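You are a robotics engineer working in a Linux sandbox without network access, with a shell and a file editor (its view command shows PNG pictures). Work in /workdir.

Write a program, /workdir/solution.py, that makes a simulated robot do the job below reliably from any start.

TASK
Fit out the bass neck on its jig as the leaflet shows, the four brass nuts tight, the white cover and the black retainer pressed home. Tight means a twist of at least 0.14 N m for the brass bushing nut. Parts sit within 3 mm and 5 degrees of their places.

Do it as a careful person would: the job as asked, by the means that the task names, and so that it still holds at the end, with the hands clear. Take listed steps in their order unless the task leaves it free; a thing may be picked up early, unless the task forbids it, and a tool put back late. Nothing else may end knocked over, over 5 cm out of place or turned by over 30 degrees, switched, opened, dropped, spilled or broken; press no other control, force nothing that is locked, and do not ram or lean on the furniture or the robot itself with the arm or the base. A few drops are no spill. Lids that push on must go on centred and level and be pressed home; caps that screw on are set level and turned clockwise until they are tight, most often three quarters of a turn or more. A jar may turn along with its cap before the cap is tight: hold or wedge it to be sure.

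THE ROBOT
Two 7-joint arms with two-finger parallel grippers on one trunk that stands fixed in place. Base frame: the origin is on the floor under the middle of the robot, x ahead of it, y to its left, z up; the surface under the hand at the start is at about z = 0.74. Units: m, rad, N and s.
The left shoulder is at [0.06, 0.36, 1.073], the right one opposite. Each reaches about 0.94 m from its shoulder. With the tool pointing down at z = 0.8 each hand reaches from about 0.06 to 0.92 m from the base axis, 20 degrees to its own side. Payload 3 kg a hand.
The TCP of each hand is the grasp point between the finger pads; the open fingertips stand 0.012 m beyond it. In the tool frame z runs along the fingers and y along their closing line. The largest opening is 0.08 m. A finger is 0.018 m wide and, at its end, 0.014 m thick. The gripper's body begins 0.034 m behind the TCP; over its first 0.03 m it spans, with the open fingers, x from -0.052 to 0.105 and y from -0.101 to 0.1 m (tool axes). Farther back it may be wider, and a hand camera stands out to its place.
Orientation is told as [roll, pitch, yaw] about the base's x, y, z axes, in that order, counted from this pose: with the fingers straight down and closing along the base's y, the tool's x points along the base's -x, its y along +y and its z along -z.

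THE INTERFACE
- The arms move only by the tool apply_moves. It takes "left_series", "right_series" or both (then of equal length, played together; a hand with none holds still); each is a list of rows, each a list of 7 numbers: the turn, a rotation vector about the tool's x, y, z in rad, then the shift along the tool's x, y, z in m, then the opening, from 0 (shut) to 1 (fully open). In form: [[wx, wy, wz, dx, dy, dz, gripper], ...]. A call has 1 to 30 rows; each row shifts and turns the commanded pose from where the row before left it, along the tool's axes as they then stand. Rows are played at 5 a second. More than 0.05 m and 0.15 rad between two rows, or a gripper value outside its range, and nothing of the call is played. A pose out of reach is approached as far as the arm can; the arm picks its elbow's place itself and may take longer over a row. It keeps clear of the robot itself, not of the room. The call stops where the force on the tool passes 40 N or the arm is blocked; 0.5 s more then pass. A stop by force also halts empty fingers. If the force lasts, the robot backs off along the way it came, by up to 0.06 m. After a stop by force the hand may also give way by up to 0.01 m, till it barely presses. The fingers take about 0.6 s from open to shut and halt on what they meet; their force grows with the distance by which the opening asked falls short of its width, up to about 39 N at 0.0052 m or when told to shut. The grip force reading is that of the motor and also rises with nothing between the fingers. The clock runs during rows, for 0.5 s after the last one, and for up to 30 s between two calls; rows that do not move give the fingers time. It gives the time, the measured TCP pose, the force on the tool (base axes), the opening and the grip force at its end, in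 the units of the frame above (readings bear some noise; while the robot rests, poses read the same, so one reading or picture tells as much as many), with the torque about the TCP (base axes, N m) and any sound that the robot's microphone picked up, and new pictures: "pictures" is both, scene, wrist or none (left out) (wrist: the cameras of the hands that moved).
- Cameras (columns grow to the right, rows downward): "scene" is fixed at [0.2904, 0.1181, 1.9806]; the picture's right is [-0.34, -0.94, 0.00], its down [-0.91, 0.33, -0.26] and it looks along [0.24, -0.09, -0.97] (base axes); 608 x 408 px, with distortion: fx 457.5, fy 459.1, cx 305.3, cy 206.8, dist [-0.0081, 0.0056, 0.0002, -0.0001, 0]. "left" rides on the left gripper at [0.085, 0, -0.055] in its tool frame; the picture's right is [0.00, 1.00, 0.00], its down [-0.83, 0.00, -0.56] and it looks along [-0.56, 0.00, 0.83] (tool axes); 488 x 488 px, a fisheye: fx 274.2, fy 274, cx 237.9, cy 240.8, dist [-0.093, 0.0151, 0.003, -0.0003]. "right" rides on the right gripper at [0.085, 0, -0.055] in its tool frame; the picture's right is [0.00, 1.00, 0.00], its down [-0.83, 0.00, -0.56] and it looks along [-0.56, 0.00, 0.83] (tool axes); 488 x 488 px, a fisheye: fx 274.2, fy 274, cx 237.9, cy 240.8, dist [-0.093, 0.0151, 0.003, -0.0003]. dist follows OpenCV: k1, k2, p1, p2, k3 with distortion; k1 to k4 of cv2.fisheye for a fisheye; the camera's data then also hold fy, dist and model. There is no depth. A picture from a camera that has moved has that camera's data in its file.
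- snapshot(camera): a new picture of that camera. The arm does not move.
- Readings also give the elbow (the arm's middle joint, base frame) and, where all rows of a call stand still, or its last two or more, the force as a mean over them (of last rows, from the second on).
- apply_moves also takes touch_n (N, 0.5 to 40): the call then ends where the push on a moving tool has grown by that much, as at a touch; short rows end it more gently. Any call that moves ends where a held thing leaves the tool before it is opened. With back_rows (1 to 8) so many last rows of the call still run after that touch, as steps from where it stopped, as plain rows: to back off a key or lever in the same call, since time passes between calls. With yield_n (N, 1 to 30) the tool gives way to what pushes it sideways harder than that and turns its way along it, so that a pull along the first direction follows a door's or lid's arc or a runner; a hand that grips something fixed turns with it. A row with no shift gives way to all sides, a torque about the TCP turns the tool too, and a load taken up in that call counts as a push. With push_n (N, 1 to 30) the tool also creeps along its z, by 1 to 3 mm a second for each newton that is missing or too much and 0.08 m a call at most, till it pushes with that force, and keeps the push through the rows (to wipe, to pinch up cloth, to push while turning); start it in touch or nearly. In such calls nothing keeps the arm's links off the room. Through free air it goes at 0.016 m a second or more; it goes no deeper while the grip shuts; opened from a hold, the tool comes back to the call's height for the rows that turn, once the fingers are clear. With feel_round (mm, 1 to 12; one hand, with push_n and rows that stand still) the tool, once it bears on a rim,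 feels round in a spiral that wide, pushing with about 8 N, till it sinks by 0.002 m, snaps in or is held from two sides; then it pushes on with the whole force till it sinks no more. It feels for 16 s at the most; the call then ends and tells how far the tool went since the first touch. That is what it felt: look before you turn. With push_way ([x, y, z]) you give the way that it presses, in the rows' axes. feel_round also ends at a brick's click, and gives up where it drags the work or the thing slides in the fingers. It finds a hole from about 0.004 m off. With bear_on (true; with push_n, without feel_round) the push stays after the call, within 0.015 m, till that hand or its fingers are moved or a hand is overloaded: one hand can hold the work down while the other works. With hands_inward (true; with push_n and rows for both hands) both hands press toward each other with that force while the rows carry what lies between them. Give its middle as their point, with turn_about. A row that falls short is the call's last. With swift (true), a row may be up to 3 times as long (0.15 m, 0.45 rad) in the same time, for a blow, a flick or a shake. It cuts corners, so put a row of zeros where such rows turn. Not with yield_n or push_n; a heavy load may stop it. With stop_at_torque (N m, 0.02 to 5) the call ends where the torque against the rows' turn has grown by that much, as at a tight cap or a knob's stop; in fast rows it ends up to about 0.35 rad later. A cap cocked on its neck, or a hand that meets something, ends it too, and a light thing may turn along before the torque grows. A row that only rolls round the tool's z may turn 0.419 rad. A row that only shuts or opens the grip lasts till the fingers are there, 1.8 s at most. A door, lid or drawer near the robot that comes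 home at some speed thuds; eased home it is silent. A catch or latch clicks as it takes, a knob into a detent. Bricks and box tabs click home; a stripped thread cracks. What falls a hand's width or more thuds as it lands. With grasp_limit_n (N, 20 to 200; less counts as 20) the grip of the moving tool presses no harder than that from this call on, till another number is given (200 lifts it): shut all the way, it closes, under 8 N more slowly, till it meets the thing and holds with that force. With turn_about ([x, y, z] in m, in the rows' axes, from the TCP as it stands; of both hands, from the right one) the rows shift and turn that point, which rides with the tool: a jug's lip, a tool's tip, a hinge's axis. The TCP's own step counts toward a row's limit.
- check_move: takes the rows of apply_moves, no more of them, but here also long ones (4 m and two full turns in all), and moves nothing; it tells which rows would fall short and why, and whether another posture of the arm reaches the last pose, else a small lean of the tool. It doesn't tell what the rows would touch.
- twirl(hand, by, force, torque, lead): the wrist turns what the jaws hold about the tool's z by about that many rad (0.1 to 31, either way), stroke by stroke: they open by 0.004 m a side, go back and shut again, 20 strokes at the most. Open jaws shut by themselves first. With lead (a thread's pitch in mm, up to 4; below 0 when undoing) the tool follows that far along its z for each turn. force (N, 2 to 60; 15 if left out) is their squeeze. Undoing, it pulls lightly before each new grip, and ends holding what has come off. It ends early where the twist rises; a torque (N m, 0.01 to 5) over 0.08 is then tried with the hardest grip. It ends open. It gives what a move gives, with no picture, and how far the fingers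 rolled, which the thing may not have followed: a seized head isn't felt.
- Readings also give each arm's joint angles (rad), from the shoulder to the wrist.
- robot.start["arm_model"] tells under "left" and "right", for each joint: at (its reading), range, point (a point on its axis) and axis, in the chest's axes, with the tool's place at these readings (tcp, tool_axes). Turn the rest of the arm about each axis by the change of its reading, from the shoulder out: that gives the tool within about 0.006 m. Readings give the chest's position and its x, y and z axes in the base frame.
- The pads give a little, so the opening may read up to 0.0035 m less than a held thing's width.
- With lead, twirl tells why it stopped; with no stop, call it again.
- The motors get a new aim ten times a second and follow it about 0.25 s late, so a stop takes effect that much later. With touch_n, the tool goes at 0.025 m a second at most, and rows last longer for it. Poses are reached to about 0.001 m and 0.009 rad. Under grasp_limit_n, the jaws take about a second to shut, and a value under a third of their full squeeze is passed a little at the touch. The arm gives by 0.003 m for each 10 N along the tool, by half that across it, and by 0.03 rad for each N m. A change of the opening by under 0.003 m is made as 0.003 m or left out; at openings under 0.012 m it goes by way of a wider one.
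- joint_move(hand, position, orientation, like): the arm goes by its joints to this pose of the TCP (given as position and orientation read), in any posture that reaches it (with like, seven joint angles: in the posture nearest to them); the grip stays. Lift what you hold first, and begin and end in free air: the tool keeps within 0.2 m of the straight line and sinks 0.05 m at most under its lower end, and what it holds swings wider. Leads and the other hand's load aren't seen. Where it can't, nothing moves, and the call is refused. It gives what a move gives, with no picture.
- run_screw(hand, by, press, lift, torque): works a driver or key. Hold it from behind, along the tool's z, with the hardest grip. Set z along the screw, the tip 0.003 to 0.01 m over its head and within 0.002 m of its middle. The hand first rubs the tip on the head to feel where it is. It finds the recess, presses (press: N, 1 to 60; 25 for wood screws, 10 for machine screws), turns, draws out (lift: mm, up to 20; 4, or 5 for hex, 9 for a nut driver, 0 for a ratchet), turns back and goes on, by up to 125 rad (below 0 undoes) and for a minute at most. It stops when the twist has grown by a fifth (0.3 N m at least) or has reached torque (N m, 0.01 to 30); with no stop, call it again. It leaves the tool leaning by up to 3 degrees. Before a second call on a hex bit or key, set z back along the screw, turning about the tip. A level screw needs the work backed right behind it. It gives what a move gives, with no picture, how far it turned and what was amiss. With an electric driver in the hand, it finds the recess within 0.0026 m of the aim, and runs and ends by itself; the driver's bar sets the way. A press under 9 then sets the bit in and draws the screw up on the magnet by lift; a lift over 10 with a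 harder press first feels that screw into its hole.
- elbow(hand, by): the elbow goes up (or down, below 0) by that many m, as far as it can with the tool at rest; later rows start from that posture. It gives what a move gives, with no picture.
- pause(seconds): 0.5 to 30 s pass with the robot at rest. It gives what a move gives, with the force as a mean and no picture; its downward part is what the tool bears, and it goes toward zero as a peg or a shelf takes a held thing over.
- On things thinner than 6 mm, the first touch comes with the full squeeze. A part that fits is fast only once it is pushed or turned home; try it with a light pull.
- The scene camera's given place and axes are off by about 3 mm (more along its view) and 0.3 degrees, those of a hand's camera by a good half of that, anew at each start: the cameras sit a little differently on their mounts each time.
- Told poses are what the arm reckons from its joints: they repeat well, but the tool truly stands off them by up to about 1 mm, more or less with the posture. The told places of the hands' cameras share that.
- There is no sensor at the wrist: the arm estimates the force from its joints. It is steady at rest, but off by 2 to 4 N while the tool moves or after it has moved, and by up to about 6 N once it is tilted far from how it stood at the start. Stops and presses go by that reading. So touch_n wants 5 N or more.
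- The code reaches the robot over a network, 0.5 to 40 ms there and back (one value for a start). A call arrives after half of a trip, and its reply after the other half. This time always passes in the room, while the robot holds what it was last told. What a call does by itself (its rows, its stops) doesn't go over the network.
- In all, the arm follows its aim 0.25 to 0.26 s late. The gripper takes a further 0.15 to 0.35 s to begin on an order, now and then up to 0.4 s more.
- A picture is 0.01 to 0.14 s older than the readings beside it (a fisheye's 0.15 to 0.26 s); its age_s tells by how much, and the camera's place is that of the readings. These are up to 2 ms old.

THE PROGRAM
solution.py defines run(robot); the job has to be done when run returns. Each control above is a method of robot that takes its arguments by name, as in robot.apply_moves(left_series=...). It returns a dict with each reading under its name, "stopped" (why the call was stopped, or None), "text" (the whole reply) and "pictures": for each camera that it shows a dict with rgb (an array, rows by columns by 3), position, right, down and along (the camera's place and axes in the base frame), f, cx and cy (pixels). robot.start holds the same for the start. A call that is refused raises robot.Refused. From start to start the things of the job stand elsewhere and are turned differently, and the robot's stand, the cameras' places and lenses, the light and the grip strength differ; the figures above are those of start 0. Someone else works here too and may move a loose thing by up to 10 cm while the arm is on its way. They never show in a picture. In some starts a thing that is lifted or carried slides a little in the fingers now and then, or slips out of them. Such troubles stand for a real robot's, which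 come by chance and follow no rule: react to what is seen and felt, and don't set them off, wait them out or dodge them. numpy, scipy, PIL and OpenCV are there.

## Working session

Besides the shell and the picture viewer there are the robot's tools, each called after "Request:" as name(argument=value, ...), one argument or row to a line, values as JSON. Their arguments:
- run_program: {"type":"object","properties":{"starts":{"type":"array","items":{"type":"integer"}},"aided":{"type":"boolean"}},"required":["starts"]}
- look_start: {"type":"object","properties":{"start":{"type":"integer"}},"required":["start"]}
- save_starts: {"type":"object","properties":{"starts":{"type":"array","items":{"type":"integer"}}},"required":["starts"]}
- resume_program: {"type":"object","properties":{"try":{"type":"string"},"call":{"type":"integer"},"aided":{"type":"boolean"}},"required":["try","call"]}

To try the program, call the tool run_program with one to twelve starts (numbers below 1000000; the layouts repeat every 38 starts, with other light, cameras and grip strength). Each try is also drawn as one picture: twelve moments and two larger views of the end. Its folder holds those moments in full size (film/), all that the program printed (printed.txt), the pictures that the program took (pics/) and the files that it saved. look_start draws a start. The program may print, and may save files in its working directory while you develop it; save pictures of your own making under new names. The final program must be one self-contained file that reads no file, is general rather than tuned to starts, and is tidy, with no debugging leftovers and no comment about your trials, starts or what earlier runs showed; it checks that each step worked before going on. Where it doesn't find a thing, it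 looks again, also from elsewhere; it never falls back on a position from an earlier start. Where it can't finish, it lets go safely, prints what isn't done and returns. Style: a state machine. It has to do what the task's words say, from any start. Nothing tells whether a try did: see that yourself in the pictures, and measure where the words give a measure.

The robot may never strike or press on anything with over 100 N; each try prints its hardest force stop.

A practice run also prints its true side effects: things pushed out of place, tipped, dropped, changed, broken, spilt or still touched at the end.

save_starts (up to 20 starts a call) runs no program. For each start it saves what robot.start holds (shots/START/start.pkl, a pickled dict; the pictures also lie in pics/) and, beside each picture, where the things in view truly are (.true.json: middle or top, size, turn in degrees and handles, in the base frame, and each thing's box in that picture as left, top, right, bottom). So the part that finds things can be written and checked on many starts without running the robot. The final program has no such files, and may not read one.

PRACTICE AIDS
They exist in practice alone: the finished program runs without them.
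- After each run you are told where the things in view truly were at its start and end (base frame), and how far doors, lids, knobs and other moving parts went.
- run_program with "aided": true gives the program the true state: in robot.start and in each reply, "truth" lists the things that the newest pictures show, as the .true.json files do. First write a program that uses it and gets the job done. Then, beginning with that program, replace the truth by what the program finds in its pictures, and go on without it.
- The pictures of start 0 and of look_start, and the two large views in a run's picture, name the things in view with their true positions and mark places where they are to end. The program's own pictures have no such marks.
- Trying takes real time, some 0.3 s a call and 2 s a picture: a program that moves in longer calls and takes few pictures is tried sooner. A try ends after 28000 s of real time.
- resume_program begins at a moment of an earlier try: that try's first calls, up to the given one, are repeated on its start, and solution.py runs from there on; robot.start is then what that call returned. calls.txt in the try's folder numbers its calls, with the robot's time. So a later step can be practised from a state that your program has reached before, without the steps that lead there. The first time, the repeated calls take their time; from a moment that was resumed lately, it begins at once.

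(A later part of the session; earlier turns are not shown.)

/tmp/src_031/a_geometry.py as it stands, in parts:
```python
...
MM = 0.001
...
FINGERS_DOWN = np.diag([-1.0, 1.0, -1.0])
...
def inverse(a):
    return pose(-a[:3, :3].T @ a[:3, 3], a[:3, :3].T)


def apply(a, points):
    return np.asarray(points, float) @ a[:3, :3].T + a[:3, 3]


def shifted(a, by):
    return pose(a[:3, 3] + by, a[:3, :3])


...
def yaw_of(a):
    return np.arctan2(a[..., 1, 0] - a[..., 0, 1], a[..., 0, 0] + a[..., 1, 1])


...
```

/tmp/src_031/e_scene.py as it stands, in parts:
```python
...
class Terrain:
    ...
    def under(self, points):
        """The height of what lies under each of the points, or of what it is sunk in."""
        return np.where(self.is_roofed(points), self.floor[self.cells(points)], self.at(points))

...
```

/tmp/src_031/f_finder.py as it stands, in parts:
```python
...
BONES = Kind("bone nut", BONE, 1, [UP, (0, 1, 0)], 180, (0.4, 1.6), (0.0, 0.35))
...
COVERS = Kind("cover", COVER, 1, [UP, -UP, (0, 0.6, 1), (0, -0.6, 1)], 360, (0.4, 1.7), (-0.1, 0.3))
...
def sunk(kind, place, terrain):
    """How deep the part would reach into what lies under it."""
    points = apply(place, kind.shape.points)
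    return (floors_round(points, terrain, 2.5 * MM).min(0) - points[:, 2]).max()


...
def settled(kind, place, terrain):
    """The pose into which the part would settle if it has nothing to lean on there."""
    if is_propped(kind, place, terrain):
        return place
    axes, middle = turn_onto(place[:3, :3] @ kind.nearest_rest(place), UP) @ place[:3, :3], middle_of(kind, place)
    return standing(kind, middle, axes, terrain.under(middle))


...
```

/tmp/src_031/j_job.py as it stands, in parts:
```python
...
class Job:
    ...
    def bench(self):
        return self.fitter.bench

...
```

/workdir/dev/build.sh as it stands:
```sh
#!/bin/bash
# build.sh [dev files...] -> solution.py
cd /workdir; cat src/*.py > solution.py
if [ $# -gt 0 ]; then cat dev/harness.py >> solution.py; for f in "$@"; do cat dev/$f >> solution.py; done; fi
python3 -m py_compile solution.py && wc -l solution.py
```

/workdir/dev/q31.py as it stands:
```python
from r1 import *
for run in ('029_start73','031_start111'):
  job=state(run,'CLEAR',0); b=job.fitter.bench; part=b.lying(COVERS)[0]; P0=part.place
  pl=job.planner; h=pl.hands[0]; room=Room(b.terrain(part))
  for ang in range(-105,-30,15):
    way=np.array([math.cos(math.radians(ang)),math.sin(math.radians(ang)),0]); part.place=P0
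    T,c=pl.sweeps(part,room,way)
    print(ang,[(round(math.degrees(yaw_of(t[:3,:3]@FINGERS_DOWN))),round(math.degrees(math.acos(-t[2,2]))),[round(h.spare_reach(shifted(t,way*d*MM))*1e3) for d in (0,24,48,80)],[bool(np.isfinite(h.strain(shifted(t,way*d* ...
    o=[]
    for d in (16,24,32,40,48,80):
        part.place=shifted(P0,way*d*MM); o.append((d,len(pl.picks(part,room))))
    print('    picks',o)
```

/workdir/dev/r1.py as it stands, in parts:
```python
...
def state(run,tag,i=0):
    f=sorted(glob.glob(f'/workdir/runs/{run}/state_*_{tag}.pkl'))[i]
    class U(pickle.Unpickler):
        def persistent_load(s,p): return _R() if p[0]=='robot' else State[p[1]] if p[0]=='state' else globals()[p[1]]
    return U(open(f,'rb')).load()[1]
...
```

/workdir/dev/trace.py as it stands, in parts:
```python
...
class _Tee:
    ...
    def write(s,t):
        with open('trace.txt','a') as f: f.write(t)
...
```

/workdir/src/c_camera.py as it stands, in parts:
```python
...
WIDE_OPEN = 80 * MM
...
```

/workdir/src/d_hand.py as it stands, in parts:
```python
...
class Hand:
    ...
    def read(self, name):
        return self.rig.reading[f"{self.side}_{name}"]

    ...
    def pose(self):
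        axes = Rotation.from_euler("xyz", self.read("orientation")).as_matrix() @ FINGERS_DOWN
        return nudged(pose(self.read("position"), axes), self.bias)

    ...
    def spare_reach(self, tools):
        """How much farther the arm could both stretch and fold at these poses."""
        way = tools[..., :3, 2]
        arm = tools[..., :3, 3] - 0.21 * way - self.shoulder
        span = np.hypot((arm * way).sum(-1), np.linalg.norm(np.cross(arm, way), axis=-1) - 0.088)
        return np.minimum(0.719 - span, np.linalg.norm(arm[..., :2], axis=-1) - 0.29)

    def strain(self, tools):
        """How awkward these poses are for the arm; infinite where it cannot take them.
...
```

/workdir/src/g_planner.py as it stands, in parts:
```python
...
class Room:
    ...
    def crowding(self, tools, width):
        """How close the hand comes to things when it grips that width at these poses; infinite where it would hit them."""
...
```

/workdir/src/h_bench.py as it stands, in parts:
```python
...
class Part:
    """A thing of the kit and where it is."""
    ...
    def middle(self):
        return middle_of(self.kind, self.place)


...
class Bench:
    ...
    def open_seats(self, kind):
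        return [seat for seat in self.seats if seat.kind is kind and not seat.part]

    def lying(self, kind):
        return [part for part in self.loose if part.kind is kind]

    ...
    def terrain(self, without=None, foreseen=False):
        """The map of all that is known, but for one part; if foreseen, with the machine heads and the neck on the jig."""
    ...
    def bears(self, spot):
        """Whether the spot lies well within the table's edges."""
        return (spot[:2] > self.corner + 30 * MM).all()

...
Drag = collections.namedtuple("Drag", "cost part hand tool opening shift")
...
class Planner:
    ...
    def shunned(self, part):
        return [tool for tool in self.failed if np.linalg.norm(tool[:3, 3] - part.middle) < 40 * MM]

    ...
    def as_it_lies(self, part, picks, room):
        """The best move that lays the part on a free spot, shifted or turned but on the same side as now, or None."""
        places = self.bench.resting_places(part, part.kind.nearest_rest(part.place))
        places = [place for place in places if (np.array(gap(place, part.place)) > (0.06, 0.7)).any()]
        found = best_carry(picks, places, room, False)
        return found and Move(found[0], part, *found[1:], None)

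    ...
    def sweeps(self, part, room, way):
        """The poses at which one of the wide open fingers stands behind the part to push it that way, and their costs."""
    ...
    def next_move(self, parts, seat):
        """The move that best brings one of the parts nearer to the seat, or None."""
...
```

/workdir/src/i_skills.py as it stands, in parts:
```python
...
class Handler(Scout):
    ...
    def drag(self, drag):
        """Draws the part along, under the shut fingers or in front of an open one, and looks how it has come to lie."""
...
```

```bash
cd /workdir; grep -n "class Planner" -r src; sed -n '/^class Planner/,$p' src/h_bench.py; grep -n -B12 "^class Planner" src/h_bench.py
```

```text
src/h_bench.py:173:class Planner:
class Planner:
    """Finds the hands and grips by which parts get to their seats, if need be by way of the table or the other hand."""

    def __init__(self, hands, bench, failed=()):
        self.hands, self.bench, self.failed = hands, bench, failed

    def shunned(self, part):
        return [tool for tool in self.failed if np.linalg.norm(tool[:3, 3] - part.middle) < 40 * MM]

    def picks(self, part, room):
        """The holds in which the part can be picked up. The neck is for the left hand, so that the arms need not cross."""
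        hands = [hand for hand in self.hands if hand.side == "left" or part.kind is not NECKS]
        found = [hold for hand in hands for hold in holds(hand, grips_of(part.kind), [part.place], room, self.shunned(part))]
        return sorted(found, key=lambda hold: hold.cost)

    def to_seat(self, parts, seat):
        """The best move that takes one of the parts straight to the seat, or None."""
        moves = []
        for part in parts:
            room = Room(self.bench.terrain(part))
            found = best_carry(self.picks(part, room), self.bench.goals(seat), room, True)
            moves += [Move(found[0], part, *found[1:], seat)] if found else []
            if found and found[0] < 0.9:
                break
        return min(moves, key=lambda move: move.cost, default=None)

    def aside(self, part, picks, room):
        """The best move that stands the part up on a free spot, or None."""
        moves = []
        for share in (0, 0.5, 1) if SWAY[part.kind] else (0,):
            found = best_carry(picks, self.bench.resting_places(part, lean=share * SWAY[part.kind]), room, False)
            moves += [Move(found[0] + 0.4 * share, part, *found[1:], None)] if found else []
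        return min(moves, key=lambda move: move.cost, default=None)

    def whole_cost(self, move, room, seat):
        """What it takes to get the part to the seat if this move comes first."""
        cost = move.cost + 1.5 * (move.put.hand is not move.pick.hand)
        if move.seat:
            return cost
        kind, place = move.part.kind, move.put.place
        stood = Part(kind, standing(kind, middle_of(kind, place), turn_onto(place[:3, 2], UP) @ place[:3, :3]))
        onward = best_carry(self.picks(stood, room), self.bench.goals(seat), room, True)
        return cost + 0.8 + (onward[0] if onward else 10)

    def as_it_lies(self, part, picks, room):
        """The best move that lays the part on a free spot, shifted or turned but on the same side as now, or None."""
        places = self.bench.resting_places(part, part.kind.nearest_rest(part.place))
        places = [place for place in places if (np.array(gap(place, part.place)) > (0.06, 0.7)).any()]
        found = best_carry(picks, places, room, False)
        return found and Move(found[0], part, *found[1:], None)

    def passed_on(self, part, picks, room, seat):
        """The best move by which one hand passes the part to the other for the seat or a free spot, or None."""
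        grips = [grip for grip in grips_of(part.kind) if grip.fitting]
        for goals, goal in ((self.bench.goals(seat), seat), (self.bench.resting_places(part), None)):
            found = best_handover(picks, sorted((put for hand in self.hands for put in holds(hand, grips, goals, room)),
                                                key=lambda put: put.cost))
            if found:
                return Move(found[0], part, *found[1:], goal)
        return None

    def usable(self, part, room, tools, costs, opening):
        """Those of the poses at the part that a hand with that opening can take, and their costs."""
        good = np.isfinite([hand.strain(tools) for hand in self.hands]).any(0)
        good[good] = np.isfinite(room.crowding(tools[good], opening))
        return tools[good], costs[good] + distrust(tools[good], self.shunned(part))

    def presses(self, part, room):
        """The poses at which the shut fingers can press on the part, and their costs. Level fingertips hold it best."""
        top = np.r_[part.middle[:2], apply(part.place, part.kind.shape.points)[:, 2].max()]
        choices = list(itertools.product(np.radians(range(0, 360, 15)), np.arange(-4, 5) * 0.22, (0, -6, 6)))
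        tools = np.array([on_tip(top + turn(UP * yaw)[:, 0] * side * MM, yaw, pitch) for yaw, pitch, side in choices])
        return self.usable(part, room, tools, np.array([(pitch != 0) + 0.05 * abs(side) for _, pitch, side in choices]), 0)

    def sweeps(self, part, room, way):
        """The poses at which one of the wide open fingers stands behind the part to push it that way, and their costs."""
        points, tools, costs = apply(part.place, part.kind.shape.points), [], []
        for askew, side, pitch in itertools.product(np.radians(range(-30, 31, 5)), (-1, 1), np.radians(range(-60, 61, 5))):
            yaw = math.atan2(way[1], way[0]) + askew + side * math.pi / 2
            inward = -side * turn(UP * yaw)[:, 1]
            behind = part.middle - way * (((part.middle - points) @ inward).max() + 3 * MM) / math.cos(askew)
            aside = turn(UP * yaw)[:, 0] * 9 * MM * (np.sign(pitch) - math.sin(2 * pitch)) * math.cos(pitch)
            behind[2] = points[:, 2].min() + 1.5 * MM
            tools.append(on_tip(behind + inward * WIDE_OPEN / 2 + aside, yaw, pitch))
            costs.append(2 * abs(askew))
        return self.usable(part, room, np.array(tools), np.array(costs), WIDE_OPEN)

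    def dragged(self, part, room, opening=0):
        """The best way to drag the part, or with open fingers to sweep it, to where it can be gripped, or None.

        Narrow parts had better go lengthwise.
        """
        presses, drags = None if opening else self.presses(part, room), []
        sunk_now = max(sunk(part.kind, part.place, room.terrain), 0)
        for angle in yaw_of(self.bench.jig) + np.radians(range(0, 360, 15)):
            way = np.array([math.cos(angle), math.sin(angle), 0])
            tools, tolls = presses or self.sweeps(part, room, way)
            costs, tipping = np.zeros((2, len(tools))), abs(way @ part.place[:3, 1]) * (part.kind in (COVERS, BONES))
            for step in range(21 * bool(len(tools))):
                shift = step * 8 * MM * way
                place, moved = shifted(part.place, shift), pose(shift) @ tools
                costs = np.maximum(costs, [hand.strain(moved) + tolls for hand in self.hands])
                open_to = np.isfinite(costs).any(0)
                costs[:, open_to] += np.where(np.isfinite(room.crowding(moved[open_to], opening)), 0, np.inf)
                blocked = sunk(part.kind, place, room.terrain) > sunk_now + MM or not self.bench.bears(part.middle + shift)
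                if blocked or np.isinf(costs.min()):
                    break
                trial = step in (2, 3, 6, 10, 15, 20)
                picks = self.picks(Part(part.kind, settled(part.kind, place, room.terrain)), room) if trial else []
                if picks:
                    hand, tool = np.unravel_index(costs.argmin(), costs.shape)
                    fall = max(room.terrain.under(part.middle) - room.terrain.under(part.middle + shift), 0)
                    cost = costs.min() + picks[0].cost + tipping + 0.06 * step + fall / (15 * MM)
                    drags.append(Drag(cost, part, self.hands[hand], tools[tool], opening, shift))
                    if picks[0].cost < 1:
                        break
        return min(drags, key=lambda drag: drag.cost, default=None)

    def next_move(self, parts, seat):
        """The move that best brings one of the parts nearer to the seat, or None."""
        direct = self.to_seat(parts, seat)
        if direct and direct.cost < 3:
            return direct
        for part in [direct.part] if direct else parts:
            room = Room(self.bench.terrain(part))
            picks = self.picks(part, room)
            moves = filter(None, (direct, self.aside(part, picks, room), self.passed_on(part, picks, room, seat)))
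            move = min(moves, key=lambda move: self.whole_cost(move, room, seat), default=None)
            first, second = (0, WIDE_OPEN) if len(self.shunned(part)) < 2 else (WIDE_OPEN, 0)
            move = move or self.as_it_lies(part, picks, room)
            move = move or self.dragged(part, room, first) or self.dragged(part, room, second)
            if move:
                return move
        return None

    def clearing_move(self):
        """A move for a part that would be hard to get at once the machine heads and the neck are on the jig, or None."""
        for part in self.bench.loose:
            if abs(apply(inverse(self.bench.jig), part.middle)[1]) < 0.16:
                room, future = Room(self.bench.terrain(part)), Room(self.bench.terrain(part, foreseen=True))
                points = apply(part.place, part.kind.shape.points)
                overhung = future.grown(4).at(points) > np.maximum(room.grown(4).at(points), points[:, 2])
                later = [] if overhung.any() else self.picks(part, future)
                if later and later[0].cost < 1.5:
                    continue
                picks = self.picks(part, room)
                if not later or picks and later[0].cost > picks[0].cost + 1:
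                    move = self.aside(part, picks, room) or self.as_it_lies(part, picks, room)
                    move = move or not later and self.dragged(part, room)
                    if move:
                        return move
        return None
161-# How a part gets on: the pick, the put (with the other hand if it is passed on), and the seat or None for a free spot.
162-Move = collections.namedtuple("Move", "cost part pick put seat")
163-# How a part is dragged out of a tight place: by which hand, from which pose, with which opening, and how far.
164-Drag = collections.namedtuple("Drag", "cost part hand tool opening shift")
165-
166-
167-def on_tip(spot, yaw, pitch):
168-    """The tool's pose at which the lowest edge of its fingertips has its middle at the spot."""
169-    axes = pointing(yaw, pitch)
170-    return pose(spot - axes @ [-9 * np.sign(axes[2, 0].round(6)), 0, 12] * MM, axes)
171-
172-
173:class Planner:
```

```bash
cd /workdir/dev; timeout 500 python3 q31.py; cat r1.py; sed -n 100,125p ../src/h_bench.py; grep -n -A28 "^def find_leaflet" ../src/*.py
```

```text
-105 []
    picks [(16, 0), (24, 0), (32, 0), (40, 0), (48, 20), (80, 31)]
-90 []
    picks [(16, 0), (24, 0), (32, 0), (40, 0), (48, 13), (80, 15)]
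-75 []
    picks [(16, 0), (24, 0), (32, 0), (40, 0), (48, 2), (80, 0)]
-60 [(-155, 50, [14, 4, -6, -20], [False, False, False]), (-150, 45, [7, -3, -14, -28], [False, False, False]), (-150, 50, [10, 0, -10, -25], [False, False, False])]
    picks [(16, 0), (24, 0), (32, 0), (40, 0), (48, 0), (80, 0)]
-45 [(-155, 45, [15, 0, -15, -36], [False, False, False]), (-155, 50, [17, 3, -12, -32], [False, False, False]), (-150, 45, [10, -4, -20, -41], [False, False, False]), (-150, 50, [14, -1, -16, -37], [False, False, False])]
    picks [(16, 0), (24, 0), (32, 0), (40, 0), (48, 0), (80, 0)]
-105 []
    picks [(16, 0), (24, 0), (32, 0), (40, 0), (48, 22), (80, 31)]
-90 []
    picks [(16, 0), (24, 0), (32, 0), (40, 0), (48, 14), (80, 15)]
-75 [(-155, 50, [11, 7, 3, -4], [True, False, False]), (-150, 50, [7, 3, -2, -9], [False, False, False])]
    picks [(16, 0), (24, 0), (32, 0), (40, 0), (48, 3), (80, 0)]
-60 [(-160, 50, [17, 8, -2, -15], [True, False, False]), (-155, 45, [11, 2, -8, -23], [False, False, False]), (-155, 50, [14, 5, -5, -19], [False, False, False]), (-150, 45, [7, -3, -13, -28], [False, False, False]), (-150, 50, [10, 1, -9, -24], [False, False, False])]
    picks [(16, 0), (24, 0), (32, 0), (40, 0), (48, 0), (80, 0)]
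-45 [(-160, 45, [19, 5, -10, -31], [False, False, False]), (-160, 50, [21, 7, -8, -28], [True, False, False]), (-155, 45, [15, 1, -14, -35], [False, False, False]), (-155, 50, [18, 4, -11, -32], [False, False, False]), (-150, 45, [11, -4, -19, -40], [False, False, False]), (-150, 50, [14, 0, -15, -36], [False, False, False])]
    picks [(16, 0), (24, 0), (32, 0), (40, 0), (48, 0), (80, 0)]
from lib import *
import re
def trace(run): return open(f'/workdir/runs/{run}/trace.txt').read().split('\n')
def pic(run,n): return P(glob.glob(f'/workdir/runs/{run}/p{n:04d}_*.pkl')[0])
def calls(run,pat): return [int(l[1:].split()[0]) for l in trace(run) if re.search(pat,l) and l.startswith('[')]
class _R: pass
def state(run,tag,i=0):
    f=sorted(glob.glob(f'/workdir/runs/{run}/state_*_{tag}.pkl'))[i]
    class U(pickle.Unpickler):
        def persistent_load(s,p): return _R() if p[0]=='robot' else State[p[1]] if p[0]=='state' else globals()[p[1]]
    return U(open(f,'rb')).load()[1]
def mmdeg(s): return f"{(s[:3]*1e3).round(2).tolist()} {np.degrees(s[3:]).round(2).tolist()}"
def rel(a,b):
    T=inverse(a)@b; return mmdeg(np.r_[T[:3,3],turn_vector(T)])
    def note_failure(self, spot):
        """A loose part at which three steps have failed may be a false sighting: the search passes over it for a while."""
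        self.failures.append(spot)
        for part in list(self.loose):
            if sum(np.linalg.norm((part.middle - one)[:2]) < 8 * MM for one in self.failures) > 2:
                self.loose.remove(part)
                self.passed_over.append(part)

    def is_done(self, kind):
        return all(seat.part and (seat.fastened or kind not in FASTENED) for seat in self.seats if seat.kind is kind)

    def terrain(self, without=None, foreseen=False):
        """The map of all that is known, but for one part; if foreseen, with the machine heads and the neck on the jig."""
        terrain = Terrain()
        things = [(JIG_BASE, self.jig, WOOD), (PLATE_RIBS, self.jig, PAINT), (CRADLE, self.jig, CLUTTER)]
        things += [(LEAFLET, self.leaflet, CLUTTER)] + [(BOARD, self.board, WOOD)] * (self.board is not None)
        if foreseen:
            things += [(seat.kind.shape, self.place_of(seat), CLUTTER) for seat in self.seats if seat.kind in (HEADS, NECKS)]
        elif self.neck and self.neck is not without:
            things += [(NECK, self.neck.place, CLUTTER if self.open_seats(NECKS) else (LACQUER, FRETS, FRETS))]
        for part in self.loose + [seat.part for seat in self.seats if seat.part]:
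            if part is not without and part is not self.neck and not (foreseen and part.kind is HEADS):
                things += [(part.kind.shape, part.place, CLUTTER)]
        for thing in things:
            terrain.add(*thing)
        return terrain
../src/e_scene.py:177:def find_leaflet(pictures, jig):
../src/e_scene.py-178-    """The pose of the leaflet that leans behind the jig, from its white foot; at the worst, close behind the jig."""
../src/e_scene.py-179-    tones, _ = WHOLE_BENCH.blend(pictures, TABLE)
../src/e_scene.py-180-    offset = WHOLE_BENCH.flat - jig[:2, 3]
../src/e_scene.py-181-    behind = (offset[..., 0] > 80 * MM) & (offset[..., 1] > -0.4)
../src/e_scene.py-182-    white = behind & (tones[..., 0] > 0.45) & (tones[..., 1] < 0.35)
../src/e_scene.py-183-    places = WHOLE_BENCH.patch(white, 15 * MM, 15 * MM)
../src/e_scene.py-184-    if len(places) < 500:
../src/e_scene.py-185-        return pose(apply(jig, [0.2, 0.11, TABLE - PLATE_TOP]), jig[:3, :3])
../src/e_scene.py-186-    ys = np.unique(places[:, 1])
../src/e_scene.py-187-    xs = np.array([places[places[:, 1] == y, 0].min() for y in ys])
../src/e_scene.py-188-    lines = [np.abs(xs - slope * (ys - y) - x) < 4 * MM
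../src/e_scene.py-189-             for slope in np.arange(-0.3, 0.31, 0.015) for x, y in zip(xs[::4], ys[::4])]
../src/e_scene.py-190-    foot = max(lines, key=np.sum)
../src/e_scene.py-191-    slope, x = np.polyfit(ys[foot], xs[foot], 1)
../src/e_scene.py-192-    strip = (white & (np.abs(WHOLE_BENCH.flat @ [1, -slope] - x - 4 * MM) < 8 * MM)).any(0)
../src/e_scene.py-193-    runs, _ = ndimage.label(ndimage.binary_closing(strip, np.ones(4)))
../src/e_scene.py-194-    end = WHOLE_BENCH.flat[0, runs == 1 + np.bincount(runs)[1:].argmax(), 1].min()
../src/e_scene.py-195-    return pose([x + slope * end - 2 * MM, end, TABLE], yaw=-math.pi / 2 - math.atan(slope))
../src/e_scene.py-196-
../src/e_scene.py-197-
../src/e_scene.py-198-def find_table_corner(pictures, jig):
../src/e_scene.py-199-    """Where the table ends toward the robot (x) and to its right (y), from the brown rim of its grey top."""
../src/e_scene.py-200-    tones, seen = WHOLE_BENCH.blend(pictures, TABLE)
../src/e_scene.py-201-    warmth, offset = np.ma.masked_array(tones[..., 1], ~seen), WHOLE_BENCH.flat - jig[:2, 3]
../src/e_scene.py-202-    xs, ys = offset[:, 0, 0], offset[0, :, 1]
../src/e_scene.py-203-    corner = []
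../src/e_scene.py-204-    for along, band, beyond in ((xs, warmth[:, np.abs(ys + 0.2) < 0.25], -0.1), (ys, warmth[np.abs(xs) < 0.24].T, -0.38)):
../src/e_scene.py-205-        profile = np.ma.median(band, 1)
```

```bash
cd /workdir/dev; cat > q32.py <<'E'
from r1 import *
import time
def tell(m): return m and (type(m).__name__,round(float(m.cost),2))+((m.opening,m.shift.round(3).tolist(),'yaw',round(math.degrees(yaw_of(m.tool[:3,:3]@FINGERS_DOWN))),'lean',round(math.degrees(math.acos(-m.tool[2,2]))),'spare',round(m.hand.spare_reach(m.tool)*1e3),round(m.hand.spare_reach(shifted(m.tool,m.shift))*1e3)) if isinstance(m,Drag) else ())
for run in ('029_start73','031_start111','032_start35'):
    job=state(run,'CLEAR',0); b=job.fitter.bench; part=b.lying(COVERS)[0]; pl=job.planner; seat=b.open_seats(COVERS)[0]
    P0=part.place
    print(run, part.middle.round(3), 'yaw',round(math.degrees(yaw_of(P0))), 'leaflet',b.leaflet[:3,3].round(3), round(math.degrees(yaw_of(b.leaflet))), apply(inverse(b.leaflet),part.middle).round(3))
    for ang,d in ((-75,8),(-75,16),(-75,24),(-60,8),(-60,16),(-60,24),(-45,8),(-45,16)):
        way=np.array([math.cos(math.radians(ang)),math.sin(math.radians(ang)),0])
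        part.place=shifted(P0,way*d*MM); t=time.time()
        print('     ',ang,d,tell(pl.next_move([part],seat)),round(time.time()-t))
E
timeout 550 python3 q32.py; grep -n -A22 "def strain" ../src/d_hand.py
```

```text
029_start73 [ 0.925 -0.23   0.745] yaw 177 leaflet [ 0.852 -0.154  0.74 ] -97 [0.067 0.081 0.005]
      -75 8 ('Drag', 5.91, 0, [-0.077, -0.021, 0.0], 'yaw', -150, 'lean', 50, 'spare', 25, 100) 2
      -75 16 ('Drag', 6.49, 0.08, [-0.021, -0.077, 0.0], 'yaw', -175, 'lean', 45, 'spare', 13, 36) 3
      -75 24 ('Drag', 5.94, 0.08, [-0.021, -0.077, 0.0], 'yaw', 175, 'lean', 45, 'spare', 17, 41) 3
      -60 8 ('Drag', 6.29, 0, [-0.077, -0.021, 0.0], 'yaw', -150, 'lean', 50, 'spare', 24, 98) 1
      -60 16 ('Drag', 6.99, 0.08, [0.0, -0.048, 0.0], 'yaw', -175, 'lean', 50, 'spare', 13, 17) 2
      -60 24 ('Drag', 6.58, 0.08, [-0.041, -0.155, 0.0], 'yaw', -180, 'lean', 45, 'spare', 9, 49) 3
      -45 8 None 2
      -45 16 ('Drag', 7.7, 0, [-0.077, -0.021, 0.0], 'yaw', -150, 'lean', 50, 'spare', 7, 82) 1
031_start111 [ 0.924 -0.229  0.745] yaw 177 leaflet [ 0.852 -0.151  0.74 ] -97 [0.069 0.082 0.005]
      -75 8 ('Drag', 5.8, 0, [-0.077, -0.021, 0.0], 'yaw', -150, 'lean', 50, 'spare', 26, 101) 2
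      -75 16 ('Drag', 6.07, 0.08, [-0.021, -0.077, 0.0], 'yaw', -180, 'lean', 45, 'spare', 17, 40) 3
      -75 24 ('Drag', 5.57, 0.08, [-0.021, -0.077, 0.0], 'yaw', 170, 'lean', 45, 'spare', 20, 44) 3
      -60 8 ('Drag', 6.39, 0, [-0.077, -0.021, 0.0], 'yaw', -150, 'lean', 50, 'spare', 24, 99) 2
      -60 16 ('Drag', 6.72, 0, [-0.077, -0.021, 0.0], 'yaw', -150, 'lean', 50, 'spare', 11, 86) 1
      -60 24 ('Drag', 6.21, 0.08, [-0.041, -0.155, 0.0], 'yaw', 175, 'lean', 45, 'spare', 12, 53) 3
      -45 8 ('Drag', 6.97, 0, [-0.077, -0.021, 0.0], 'yaw', -150, 'lean', 50, 'spare', 23, 97) 2
      -45 16 ('Drag', 7.67, 0, [-0.077, -0.021, 0.0], 'yaw', -150, 'lean', 50, 'spare', 7, 82) 1
032_start35 [ 0.924 -0.229  0.745] yaw 177 leaflet [ 0.851 -0.151  0.74 ] -97 [0.068 0.082 0.005]
      -75 8 ('Drag', 5.88, 0, [-0.077, -0.02, 0.0], 'yaw', -150, 'lean', 50, 'spare', 26, 101) 2
      -75 16 ('Drag', 6.03, 0.08, [-0.021, -0.077, 0.0], 'yaw', 180, 'lean', 45, 'spare', 17, 41) 3
      -75 24 ('Drag', 5.84, 0.08, [-0.021, -0.077, 0.0], 'yaw', 175, 'lean', 45, 'spare', 18, 42) 3
      -60 8 ('Drag', 6.4, 0, [-0.077, -0.02, 0.0], 'yaw', -150, 'lean', 50, 'spare', 24, 99) 2
      -60 16 ('Drag', 6.72, 0, [-0.077, -0.02, 0.0], 'yaw', -150, 'lean', 50, 'spare', 11, 86) 1
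      -60 24 ('Drag', 6.2, 0.08, [-0.042, -0.154, 0.0], 'yaw', 175, 'lean', 45, 'spare', 12, 54) 3
      -45 8 ('Drag', 6.97, 0, [-0.077, -0.02, 0.0], 'yaw', -150, 'lean', 50, 'spare', 23, 97) 2
      -45 16 ('Drag', 7.17, 0, [-0.077, -0.02, 0.0], 'yaw', -150, 'lean', 50, 'spare', 13, 87) 1
104:    def strain(self, tools):
105-        """How awkward these poses are for the arm; infinite where it cannot take them.
106-
107-        With the tool leaning far, the forearm shares the last joint's turn.
108-        """
109-        lean, bearing, spare = np.arccos(np.clip(-tools[..., 2, 2], -1, 1)), self.bearing(tools), self.spare_reach(tools)
110-        sideways = tools[..., 1, 2] * np.cos(bearing) - tools[..., 0, 2] * np.sin(bearing)
111-        wrist = np.abs(self.wrist(tools)) + 0.8 * np.abs(sideways)
112-        cost = 1.5 * lean + 0.05 * wrist + np.maximum(wrist - 2, 0) + 1.6 * np.maximum(1 - spare / (35 * MM), 0)
113-        return np.where((lean < 1.1) & (wrist < np.where(lean > 0.75, 3, 2.65)) & (spare > 6 * MM), cost, np.inf)
114-
115-    def drawn_in(self, tool, by):
116-        """The pose, moved level toward the shoulder."""
117-        return shifted(tool, by * unit((self.shoulder - tool[:3, 3]) * [1, 1, 0]))
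118-
119-    def swing(self, start, end):
120-        """The turn from one pose to the other: about the vertical, the way that the wrist allows, and the rest."""
121-        yaw = self.wrist(end) - self.wrist(start) + self.bearing(end) - self.bearing(start)
122-        return yaw, turn_vector(start[:3, :3].T @ turn(-UP * yaw) @ end[:3, :3])
123-
124-    def rows_needed(self, start, end, speed):
125-        yaw, rest = self.swing(start, end)
126-        return max(1, math.ceil(gap(start, end)[0] * 5 / speed), math.ceil((abs(yaw) + np.linalg.norm(rest)) / 0.145))
```

```bash
cd /workdir; python3 - <<'E'
p='src/h_bench.py'; s=open(p).read()
a=s.index("    def dragged(self, part, room, opening=0):"); b=s.index("    def next_move(self, parts, seat):")
new='''    def drags(self, part, room, opening):
        """The ways to drag the part, or with open fingers to sweep it: each with the part as it would then lie, and
        the holds in which it could be picked up there. Narrow parts had better go lengthwise."""
        presses = None if opening else self.presses(part, room)
        sunk_now = max(sunk(part.kind, part.place, room.terrain), 0)
        for angle in yaw_of(self.bench.jig) + np.radians(range(0, 360, 15)):
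            way = np.array([math.cos(angle), math.sin(angle), 0])
            tools, tolls = presses or self.sweeps(part, room, way)
            costs, tipping = np.zeros((2, len(tools))), abs(way @ part.place[:3, 1]) * (part.kind in (COVERS, BONES))
            for step in range(21 * bool(len(tools))):
                shift = step * 8 * MM * way
                place, moved = shifted(part.place, shift), pose(shift) @ tools
                costs = np.maximum(costs, [hand.strain(moved) + tolls for hand in self.hands])
                open_to = np.isfinite(costs).any(0)
                costs[:, open_to] += np.where(np.isfinite(room.crowding(moved[open_to], opening)), 0, np.inf)
                blocked = sunk(part.kind, place, room.terrain) > sunk_now + MM or not self.bench.bears(part.middle + shift)
                if blocked or np.isinf(costs.min()):
                    break
                if step in (2, 3, 6, 10, 15, 20):
                    hand, tool = np.unravel_index(costs.argmin(), costs.shape)
                    fall = max(room.terrain.under(part.middle) - room.terrain.under(part.middle + shift), 0)
                    cost = costs.min() + tipping + 0.06 * step + fall / (15 * MM)
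                    after = Part(part.kind, settled(part.kind, place, room.terrain))
                    picks = self.picks(after, room)
                    yield Drag(cost, part, self.hands[hand], tools[tool], opening, shift), after, picks
                    if picks and picks[0].cost < 1:
                        break

    def dragged(self, part, room, opening=0, stages=1):
        """The best drag after which the part can be gripped, if need be the first of so many stages; or None."""
        drags = list(self.drags(part, room, opening))
        found = [(drag, picks[0]) for drag, _, picks in drags if picks]
        if not found and stages > 1:
            cheapest = sorted(drags, key=lambda one: one[0].cost)[:8]
            found = [(drag, self.dragged(after, room, opening, stages - 1)) for drag, after, _ in cheapest]
        found = [drag._replace(cost=drag.cost + onward.cost) for drag, onward in found if onward]
        return min(found, key=lambda drag: drag.cost, default=None)

'''
s=s[:a]+new+s[b:]
old='''            first, second = (0, WIDE_OPEN) if len(self.shunned(part)) < 2 else (WIDE_OPEN, 0)
            move = move or self.as_it_lies(part, picks, room)
            move = move or self.dragged(part, room, first) or self.dragged(part, room, second)
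'''
new='''            move = move or self.as_it_lies(part, picks, room) or self.out_of_corner(part, room)
'''
assert old in s
s=s.replace(old,new)
old='''    def next_move(self, parts, seat):'''
new='''    def out_of_corner(self, part, room):
        """A drag for a part that cannot be gripped, or None. Sweeping comes first where pressing is slanted or has failed."""
        pressed = self.dragged(part, room)
        if pressed and pressed.tool[2, 2] < -0.8 and len(self.shunned(part)) < 2:
            return pressed
        return self.dragged(part, room, WIDE_OPEN, 2) or pressed

    def next_move(self, parts, seat):'''
s=s.replace(old,new)
open(p,'w').write(s)
E
dev/build.sh; cd dev; time timeout 500 python3 q30.py; cat far.py; nproc; free -m
```

```text
2622 solution.py
029_start73 ('Drag', 11.73, 0.08, [0.008, -0.014, 0.0], 'yaw', -155, 'lean', 50, 'spare', 14, 7) 5
031_start111 ('Drag', 10.69, 0.08, [0.006, -0.023, 0.0], 'yaw', -155, 'lean', 50, 'spare', 11, 7) 10
      0 0 ('Drag', 5.57, 0.08, [-0.021, -0.077, 0.0], 'yaw', 170, 'lean', 45, 'spare', 20, 44) 3
      0 0.3 ('Drag', 6.39, 0.08, [-0.012, -0.046, 0.0], 'yaw', 175, 'lean', 45, 'spare', 16, 31) 3
      0 -0.3 ('Drag', 5.53, 0.08, [-0.021, -0.077, 0.0], 'yaw', 170, 'lean', 45, 'spare', 21, 45) 3
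      0.8 0 None 17
      0.8 0.3 ('Drag', 8.91, 0.08, [0.0, -0.08, 0.0], 'yaw', -180, 'lean', 45, 'spare', 18, 22) 17
      0.8 -0.3 ('Drag', 10.41, 0.08, [0.0, -0.048, 0.0], 'yaw', 175, 'lean', 45, 'spare', 21, 25) 18
      -0.8 0 None 19
      -0.8 0.3 ('Drag', 8.88, 0.08, [0.0, -0.08, 0.0], 'yaw', -180, 'lean', 45, 'spare', 19, 22) 20
      -0.8 -0.3 ('Drag', 9.15, 0.08, [-0.021, -0.077, 0.0], 'yaw', 165, 'lean', 45, 'spare', 24, 48) 19
032_start35 ('Drag', 10.93, 0.08, [0.006, -0.023, 0.0], 'yaw', -155, 'lean', 50, 'spare', 11, 7) 9
032_start73 ('Drag', 11.72, 0.08, [0.008, -0.014, 0.0], 'yaw', -155, 'lean', 50, 'spare', 14, 7) 5
032_start111 ('Drag', 10.69, 0.08, [0.006, -0.023, 0.0], 'yaw', -155, 'lean', 50, 'spare', 11, 7) 11
      0 0 ('Drag', 5.57, 0.08, [-0.021, -0.077, 0.0], 'yaw', 170, 'lean', 45, 'spare', 20, 44) 3
      0 0.3 ('Drag', 6.38, 0.08, [-0.012, -0.046, 0.0], 'yaw', 175, 'lean', 45, 'spare', 16, 31) 3
      0 -0.3 ('Drag', 5.54, 0.08, [-0.021, -0.077, 0.0], 'yaw', 170, 'lean', 45, 'spare', 21, 45) 3
      0.8 0 None 18
      0.8 0.3 ('Drag', 8.92, 0.08, [-0.0, -0.08, 0.0], 'yaw', 180, 'lean', 45, 'spare', 18, 22) 18
      0.8 -0.3 ('Drag', 10.4, 0.08, [-0.0, -0.048, 0.0], 'yaw', 175, 'lean', 45, 'spare', 21, 25) 18
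      -0.8 0 None 19
      -0.8 0.3 ('Drag', 8.89, 0.08, [-0.0, -0.08, 0.0], 'yaw', 180, 'lean', 45, 'spare', 19, 22) 21
      -0.8 -0.3 ('Drag', 9.13, 0.08, [-0.021, -0.077, 0.0], 'yaw', 165, 'lean', 45, 'spare', 24, 48) 20
032_start149 ('Drag', 11.1, 0.08, [0.006, -0.023, 0.0], 'yaw', -155, 'lean', 50, 'spare', 10, 6) 8
032_start187 ('Drag', 10.81, 0.08, [0.006, -0.023, 0.0], 'yaw', -155, 'lean', 50, 'spare', 10, 6) 10


# ================= dev: only get the cover out =================
def _only_cover(self):
    f=self.fitter; parts=self.bench.lying(COVERS); self.n=getattr(self,'n',0)+1
    if self.n>5: return State.STUCK
    if not parts: f.search_for(COVERS); return State.CLEAR
    part=parts[0]; f.doubt=part.middle; print(_now(),'cover at',fmt(part.place),_tr(part))
    if self.n==1: self.far=part.middle[0]>0.9
    if self.far:
        if part.middle[0]<0.8: return State.STUCK
        self.make(self.planner.next_move(parts,self.bench.open_seats(COVERS)[0]))
    else:
        if self.n>2: return State.STUCK
        self.make(self.planner.dragged(part,Room(self.bench.terrain(part)),WIDE_OPEN))
    return State.CLEAR
Job.clear=_only_cover
CAP=600
2
               total        used        free      shared  buff/cache   available
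Mem:            3984         390        3338          13         521        3594
Swap:              0           0           0
real	4m58.619s
user	4m57.451s
sys	0m1.038s
```

```bash
cd /workdir; sed -i 's/self.n>5/self.n>6/; s/^CAP=600/CAP=700/' dev/far.py; dev/build.sh trace.py far.py
```

```text
2800 solution.py
```

Request:
run_program(
  starts=[35,73,111,149],
  aided=true,
)

```text
start 35: the program ran to its end; ended at 329 s after 122 calls; force stops 1, the hardest at 40 N; side effects: none; picture: runs/033_start35/film.png
truly, at the start (base frame, m): machine head middle [0.523, -0.22, 0.767], turned -64.0 degrees; machine head middle [0.657, -0.421, 0.767], turned 25.0 degrees; machine head middle [0.535, -0.135, 0.767], turned -156.0 degrees; machine head middle [0.56, -0.344, 0.767], turned -85.0 degrees; bass neck middle [0.523, 0.307, 0.753], turned -87.0 degrees; headstock washer middle [0.675, -0.177, 0.757], turned -90.0 degrees; headstock washer middle [0.675, -0.229, 0.757], turned -90.0 degrees; headstock washer middle [0.675, -0.281, 0.757], turned -90.0 degrees; headstock washer middle [0.675, -0.333, 0.757], turned -90.0 degrees; bone string nut middle [0.81, 0.115, 0.746], turned 19.0 degrees; brass bushing nut middle [0.882, -0.348, 0.744], turned -89.0 degrees; brass bushing nut middle [0.6, -0.162, 0.744], turned -56.0 degrees; brass bushing nut middle [0.875, -0.222, 0.744], turned 149.0 degrees; brass bushing nut middle [0.858, -0.388, 0.744], turned -140.0 degrees; truss rod cover middle [0.924, -0.23, 0.745], turned 177.0 degrees; round string retainer middle [0.783, -0.364, 0.758], turned -74.0 degrees
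truly, at the end (base frame, m): machine head middle [0.523, -0.22, 0.767], turned -64.0 degrees; machine head middle [0.657, -0.421, 0.767], turned 25.0 degrees; machine head middle [0.535, -0.135, 0.767], turned -156.0 degrees; machine head middle [0.56, -0.344, 0.767], turned -85.0 degrees; bass neck middle [0.523, 0.307, 0.753], turned -87.0 degrees; headstock washer middle [0.675, -0.177, 0.757], turned -90.0 degrees; headstock washer middle [0.675, -0.229, 0.757], turned -90.0 degrees; headstock washer middle [0.675, -0.281, 0.757], turned -90.0 degrees; headstock washer middle [0.675, -0.333, 0.757], turned -90.0 degrees; bone string nut middle [0.81, 0.115, 0.746], turned 19.0 degrees; brass bushing nut middle [0.87, -0.355, 0.744], turned -116.0 degrees; brass bushing nut middle [0.6, -0.162, 0.744], turned -56.0 degrees; brass bushing nut middle [0.875, -0.222, 0.744], turned 149.0 degrees; brass bushing nut middle [0.843, -0.389, 0.744], turned -148.0 degrees; truss rod cover middle [0.491, -0.41, 0.745], turned -59.0 degrees; round string retainer middle [0.783, -0.364, 0.758], turned -74.0 degrees
STUCK {} [122 t=329] real 547

start 73: the program ran to its end; ended at 358 s after 130 calls; force stops 0; side effects: none; picture: runs/033_start73/film.png
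truly, at the start (base frame, m): machine head middle [0.523, -0.22, 0.767], turned -64.0 degrees; machine head middle [0.657, -0.421, 0.767], turned 25.0 degrees; machine head middle [0.535, -0.135, 0.767], turned -156.0 degrees; machine head middle [0.56, -0.344, 0.767], turned -85.0 degrees; bass neck middle [0.523, 0.307, 0.753], turned -87.0 degrees; headstock washer middle [0.675, -0.177, 0.757], turned -90.0 degrees; headstock washer middle [0.675, -0.229, 0.757], turned -90.0 degrees; headstock washer middle [0.675, -0.281, 0.757], turned -90.0 degrees; headstock washer middle [0.675, -0.333, 0.757], turned -90.0 degrees; bone string nut middle [0.81, 0.115, 0.746], turned 19.0 degrees; brass bushing nut middle [0.882, -0.348, 0.744], turned -89.0 degrees; brass bushing nut middle [0.6, -0.162, 0.744], turned -56.0 degrees; brass bushing nut middle [0.875, -0.221, 0.744], turned 149.0 degrees; brass bushing nut middle [0.858, -0.388, 0.744], turned -140.0 degrees; truss rod cover middle [0.924, -0.229, 0.745], turned 177.0 degrees; round string retainer middle [0.783, -0.364, 0.758], turned -74.0 degrees
truly, at the end (base frame, m): machine head middle [0.523, -0.22, 0.767], turned -64.0 degrees; machine head middle [0.657, -0.421, 0.767], turned 25.0 degrees; machine head middle [0.535, -0.135, 0.767], turned -156.0 degrees; machine head middle [0.56, -0.344, 0.767], turned -85.0 degrees; bass neck middle [0.523, 0.307, 0.753], turned -87.0 degrees; headstock washer middle [0.675, -0.177, 0.757], turned -90.0 degrees; headstock washer middle [0.675, -0.229, 0.757], turned -90.0 degrees; headstock washer middle [0.675, -0.281, 0.757], turned -90.0 degrees; headstock washer middle [0.675, -0.333, 0.757], turned -90.0 degrees; bone string nut middle [0.81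, 0.115, 0.746], turned 19.0 degrees; brass bushing nut middle [0.88, -0.349, 0.744], turned -95.0 degrees; brass bushing nut middle [0.6, -0.162, 0.744], turned -56.0 degrees; brass bushing nut middle [0.884, -0.459, 0.744], turned -151.0 degrees; truss rod cover middle [0.582, -0.272, 0.745], turned -150.0 degrees; round string retainer middle [0.783, -0.364, 0.758], turned -74.0 degrees
STUCK {} [130 t=358] real 579

start 111: the program ran to its end; ended at 362 s after 126 calls; force stops 0; side effects: none; picture: runs/033_start111/film.png
truly, at the start (base frame, m): machine head middle [0.523, -0.22, 0.767], turned -64.0 degrees; machine head middle [0.657, -0.421, 0.767], turned 25.0 degrees; machine head middle [0.535, -0.135, 0.767], turned -156.0 degrees; machine head middle [0.56, -0.344, 0.767], turned -85.0 degrees; bass neck middle [0.523, 0.307, 0.753], turned -87.0 degrees; headstock washer middle [0.675, -0.177, 0.757], turned -90.0 degrees; headstock washer middle [0.675, -0.229, 0.757], turned -90.0 degrees; headstock washer middle [0.675, -0.281, 0.757], turned -90.0 degrees; headstock washer middle [0.675, -0.333, 0.757], turned -90.0 degrees; bone string nut middle [0.81, 0.115, 0.746], turned 19.0 degrees; brass bushing nut middle [0.882, -0.348, 0.744], turned -89.0 degrees; brass bushing nut middle [0.6, -0.162, 0.744], turned -56.0 degrees; brass bushing nut middle [0.875, -0.222, 0.744], turned 149.0 degrees; brass bushing nut middle [0.858, -0.388, 0.744], turned -140.0 degrees; truss rod cover middle [0.924, -0.23, 0.745], turned 177.0 degrees; round string retainer middle [0.783, -0.364, 0.758], turned -74.0 degrees
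truly, at the end (base frame, m): machine head middle [0.523, -0.22, 0.767], turned -64.0 degrees; machine head middle [0.657, -0.421, 0.767], turned 25.0 degrees; machine head middle [0.535, -0.135, 0.767], turned -156.0 degrees; machine head middle [0.56, -0.344, 0.767], turned -85.0 degrees; bass neck middle [0.523, 0.307, 0.753], turned -87.0 degrees; headstock washer middle [0.675, -0.177, 0.757], turned -90.0 degrees; headstock washer middle [0.675, -0.229, 0.757], turned -90.0 degrees; headstock washer middle [0.675, -0.281, 0.757], turned -90.0 degrees; headstock washer middle [0.675, -0.333, 0.757], turned -90.0 degrees; bone string nut middle [0.81, 0.115, 0.746], turned 19.0 degrees; brass bushing nut middle [0.872, -0.356, 0.744], turned -110.0 degrees; brass bushing nut middle [0.6, -0.162, 0.744], turned -56.0 degrees; brass bushing nut middle [0.875, -0.222, 0.744], turned 149.0 degrees; brass bushing nut middle [0.847, -0.391, 0.744], turned -154.0 degrees; truss rod cover middle [0.851, -0.418, 0.747], turned 75.0 degrees; round string retainer middle [0.783, -0.364, 0.758], turned -74.0 degrees
STUCK {} [126 t=362] real 599

start 149: the program ran to its end; ended at 363 s after 128 calls; force stops 0; side effects: none; picture: runs/033_start149/film.png
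truly, at the start (base frame, m): machine head middle [0.523, -0.22, 0.767], turned -64.0 degrees; machine head middle [0.657, -0.421, 0.767], turned 25.0 degrees; machine head middle [0.535, -0.135, 0.767], turned -156.0 degrees; machine head middle [0.56, -0.344, 0.767], turned -85.0 degrees; bass neck middle [0.523, 0.307, 0.753], turned -87.0 degrees; headstock washer middle [0.675, -0.177, 0.757], turned -90.0 degrees; headstock washer middle [0.675, -0.229, 0.757], turned -90.0 degrees; headstock washer middle [0.675, -0.281, 0.757], turned -90.0 degrees; headstock washer middle [0.675, -0.333, 0.757], turned -90.0 degrees; bone string nut middle [0.81, 0.115, 0.746], turned 19.0 degrees; brass bushing nut middle [0.882, -0.348, 0.744], turned -89.0 degrees; brass bushing nut middle [0.6, -0.162, 0.744], turned -56.0 degrees; brass bushing nut middle [0.875, -0.221, 0.744], turned 149.0 degrees; brass bushing nut middle [0.858, -0.388, 0.744], turned -140.0 degrees; truss rod cover middle [0.924, -0.229, 0.745], turned 177.0 degrees; round string retainer middle [0.783, -0.364, 0.758], turned -74.0 degrees
truly, at the end (base frame, m): machine head middle [0.523, -0.22, 0.767], turned -64.0 degrees; machine head middle [0.657, -0.421, 0.767], turned 25.0 degrees; machine head middle [0.535, -0.135, 0.767], turned -156.0 degrees; machine head middle [0.56, -0.344, 0.767], turned -85.0 degrees; bass neck middle [0.523, 0.307, 0.753], turned -87.0 degrees; headstock washer middle [0.675, -0.177, 0.757], turned -90.0 degrees; headstock washer middle [0.675, -0.229, 0.757], turned -90.0 degrees; headstock washer middle [0.675, -0.281, 0.757], turned -90.0 degrees; headstock washer middle [0.675, -0.333, 0.757], turned -90.0 degrees; bone string nut middle [0.81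, 0.115, 0.746], turned 19.0 degrees; brass bushing nut middle [0.876, -0.352, 0.744], turned -106.0 degrees; brass bushing nut middle [0.6, -0.162, 0.744], turned -56.0 degrees; brass bushing nut middle [0.875, -0.221, 0.744], turned 149.0 degrees; brass bushing nut middle [0.852, -0.391, 0.744], turned -152.0 degrees; truss rod cover middle [0.836, -0.444, 0.745], turned 67.0 degrees; round string retainer middle [0.783, -0.364, 0.758], turned -74.0 degrees
STUCK {} [128 t=363] real 591
```

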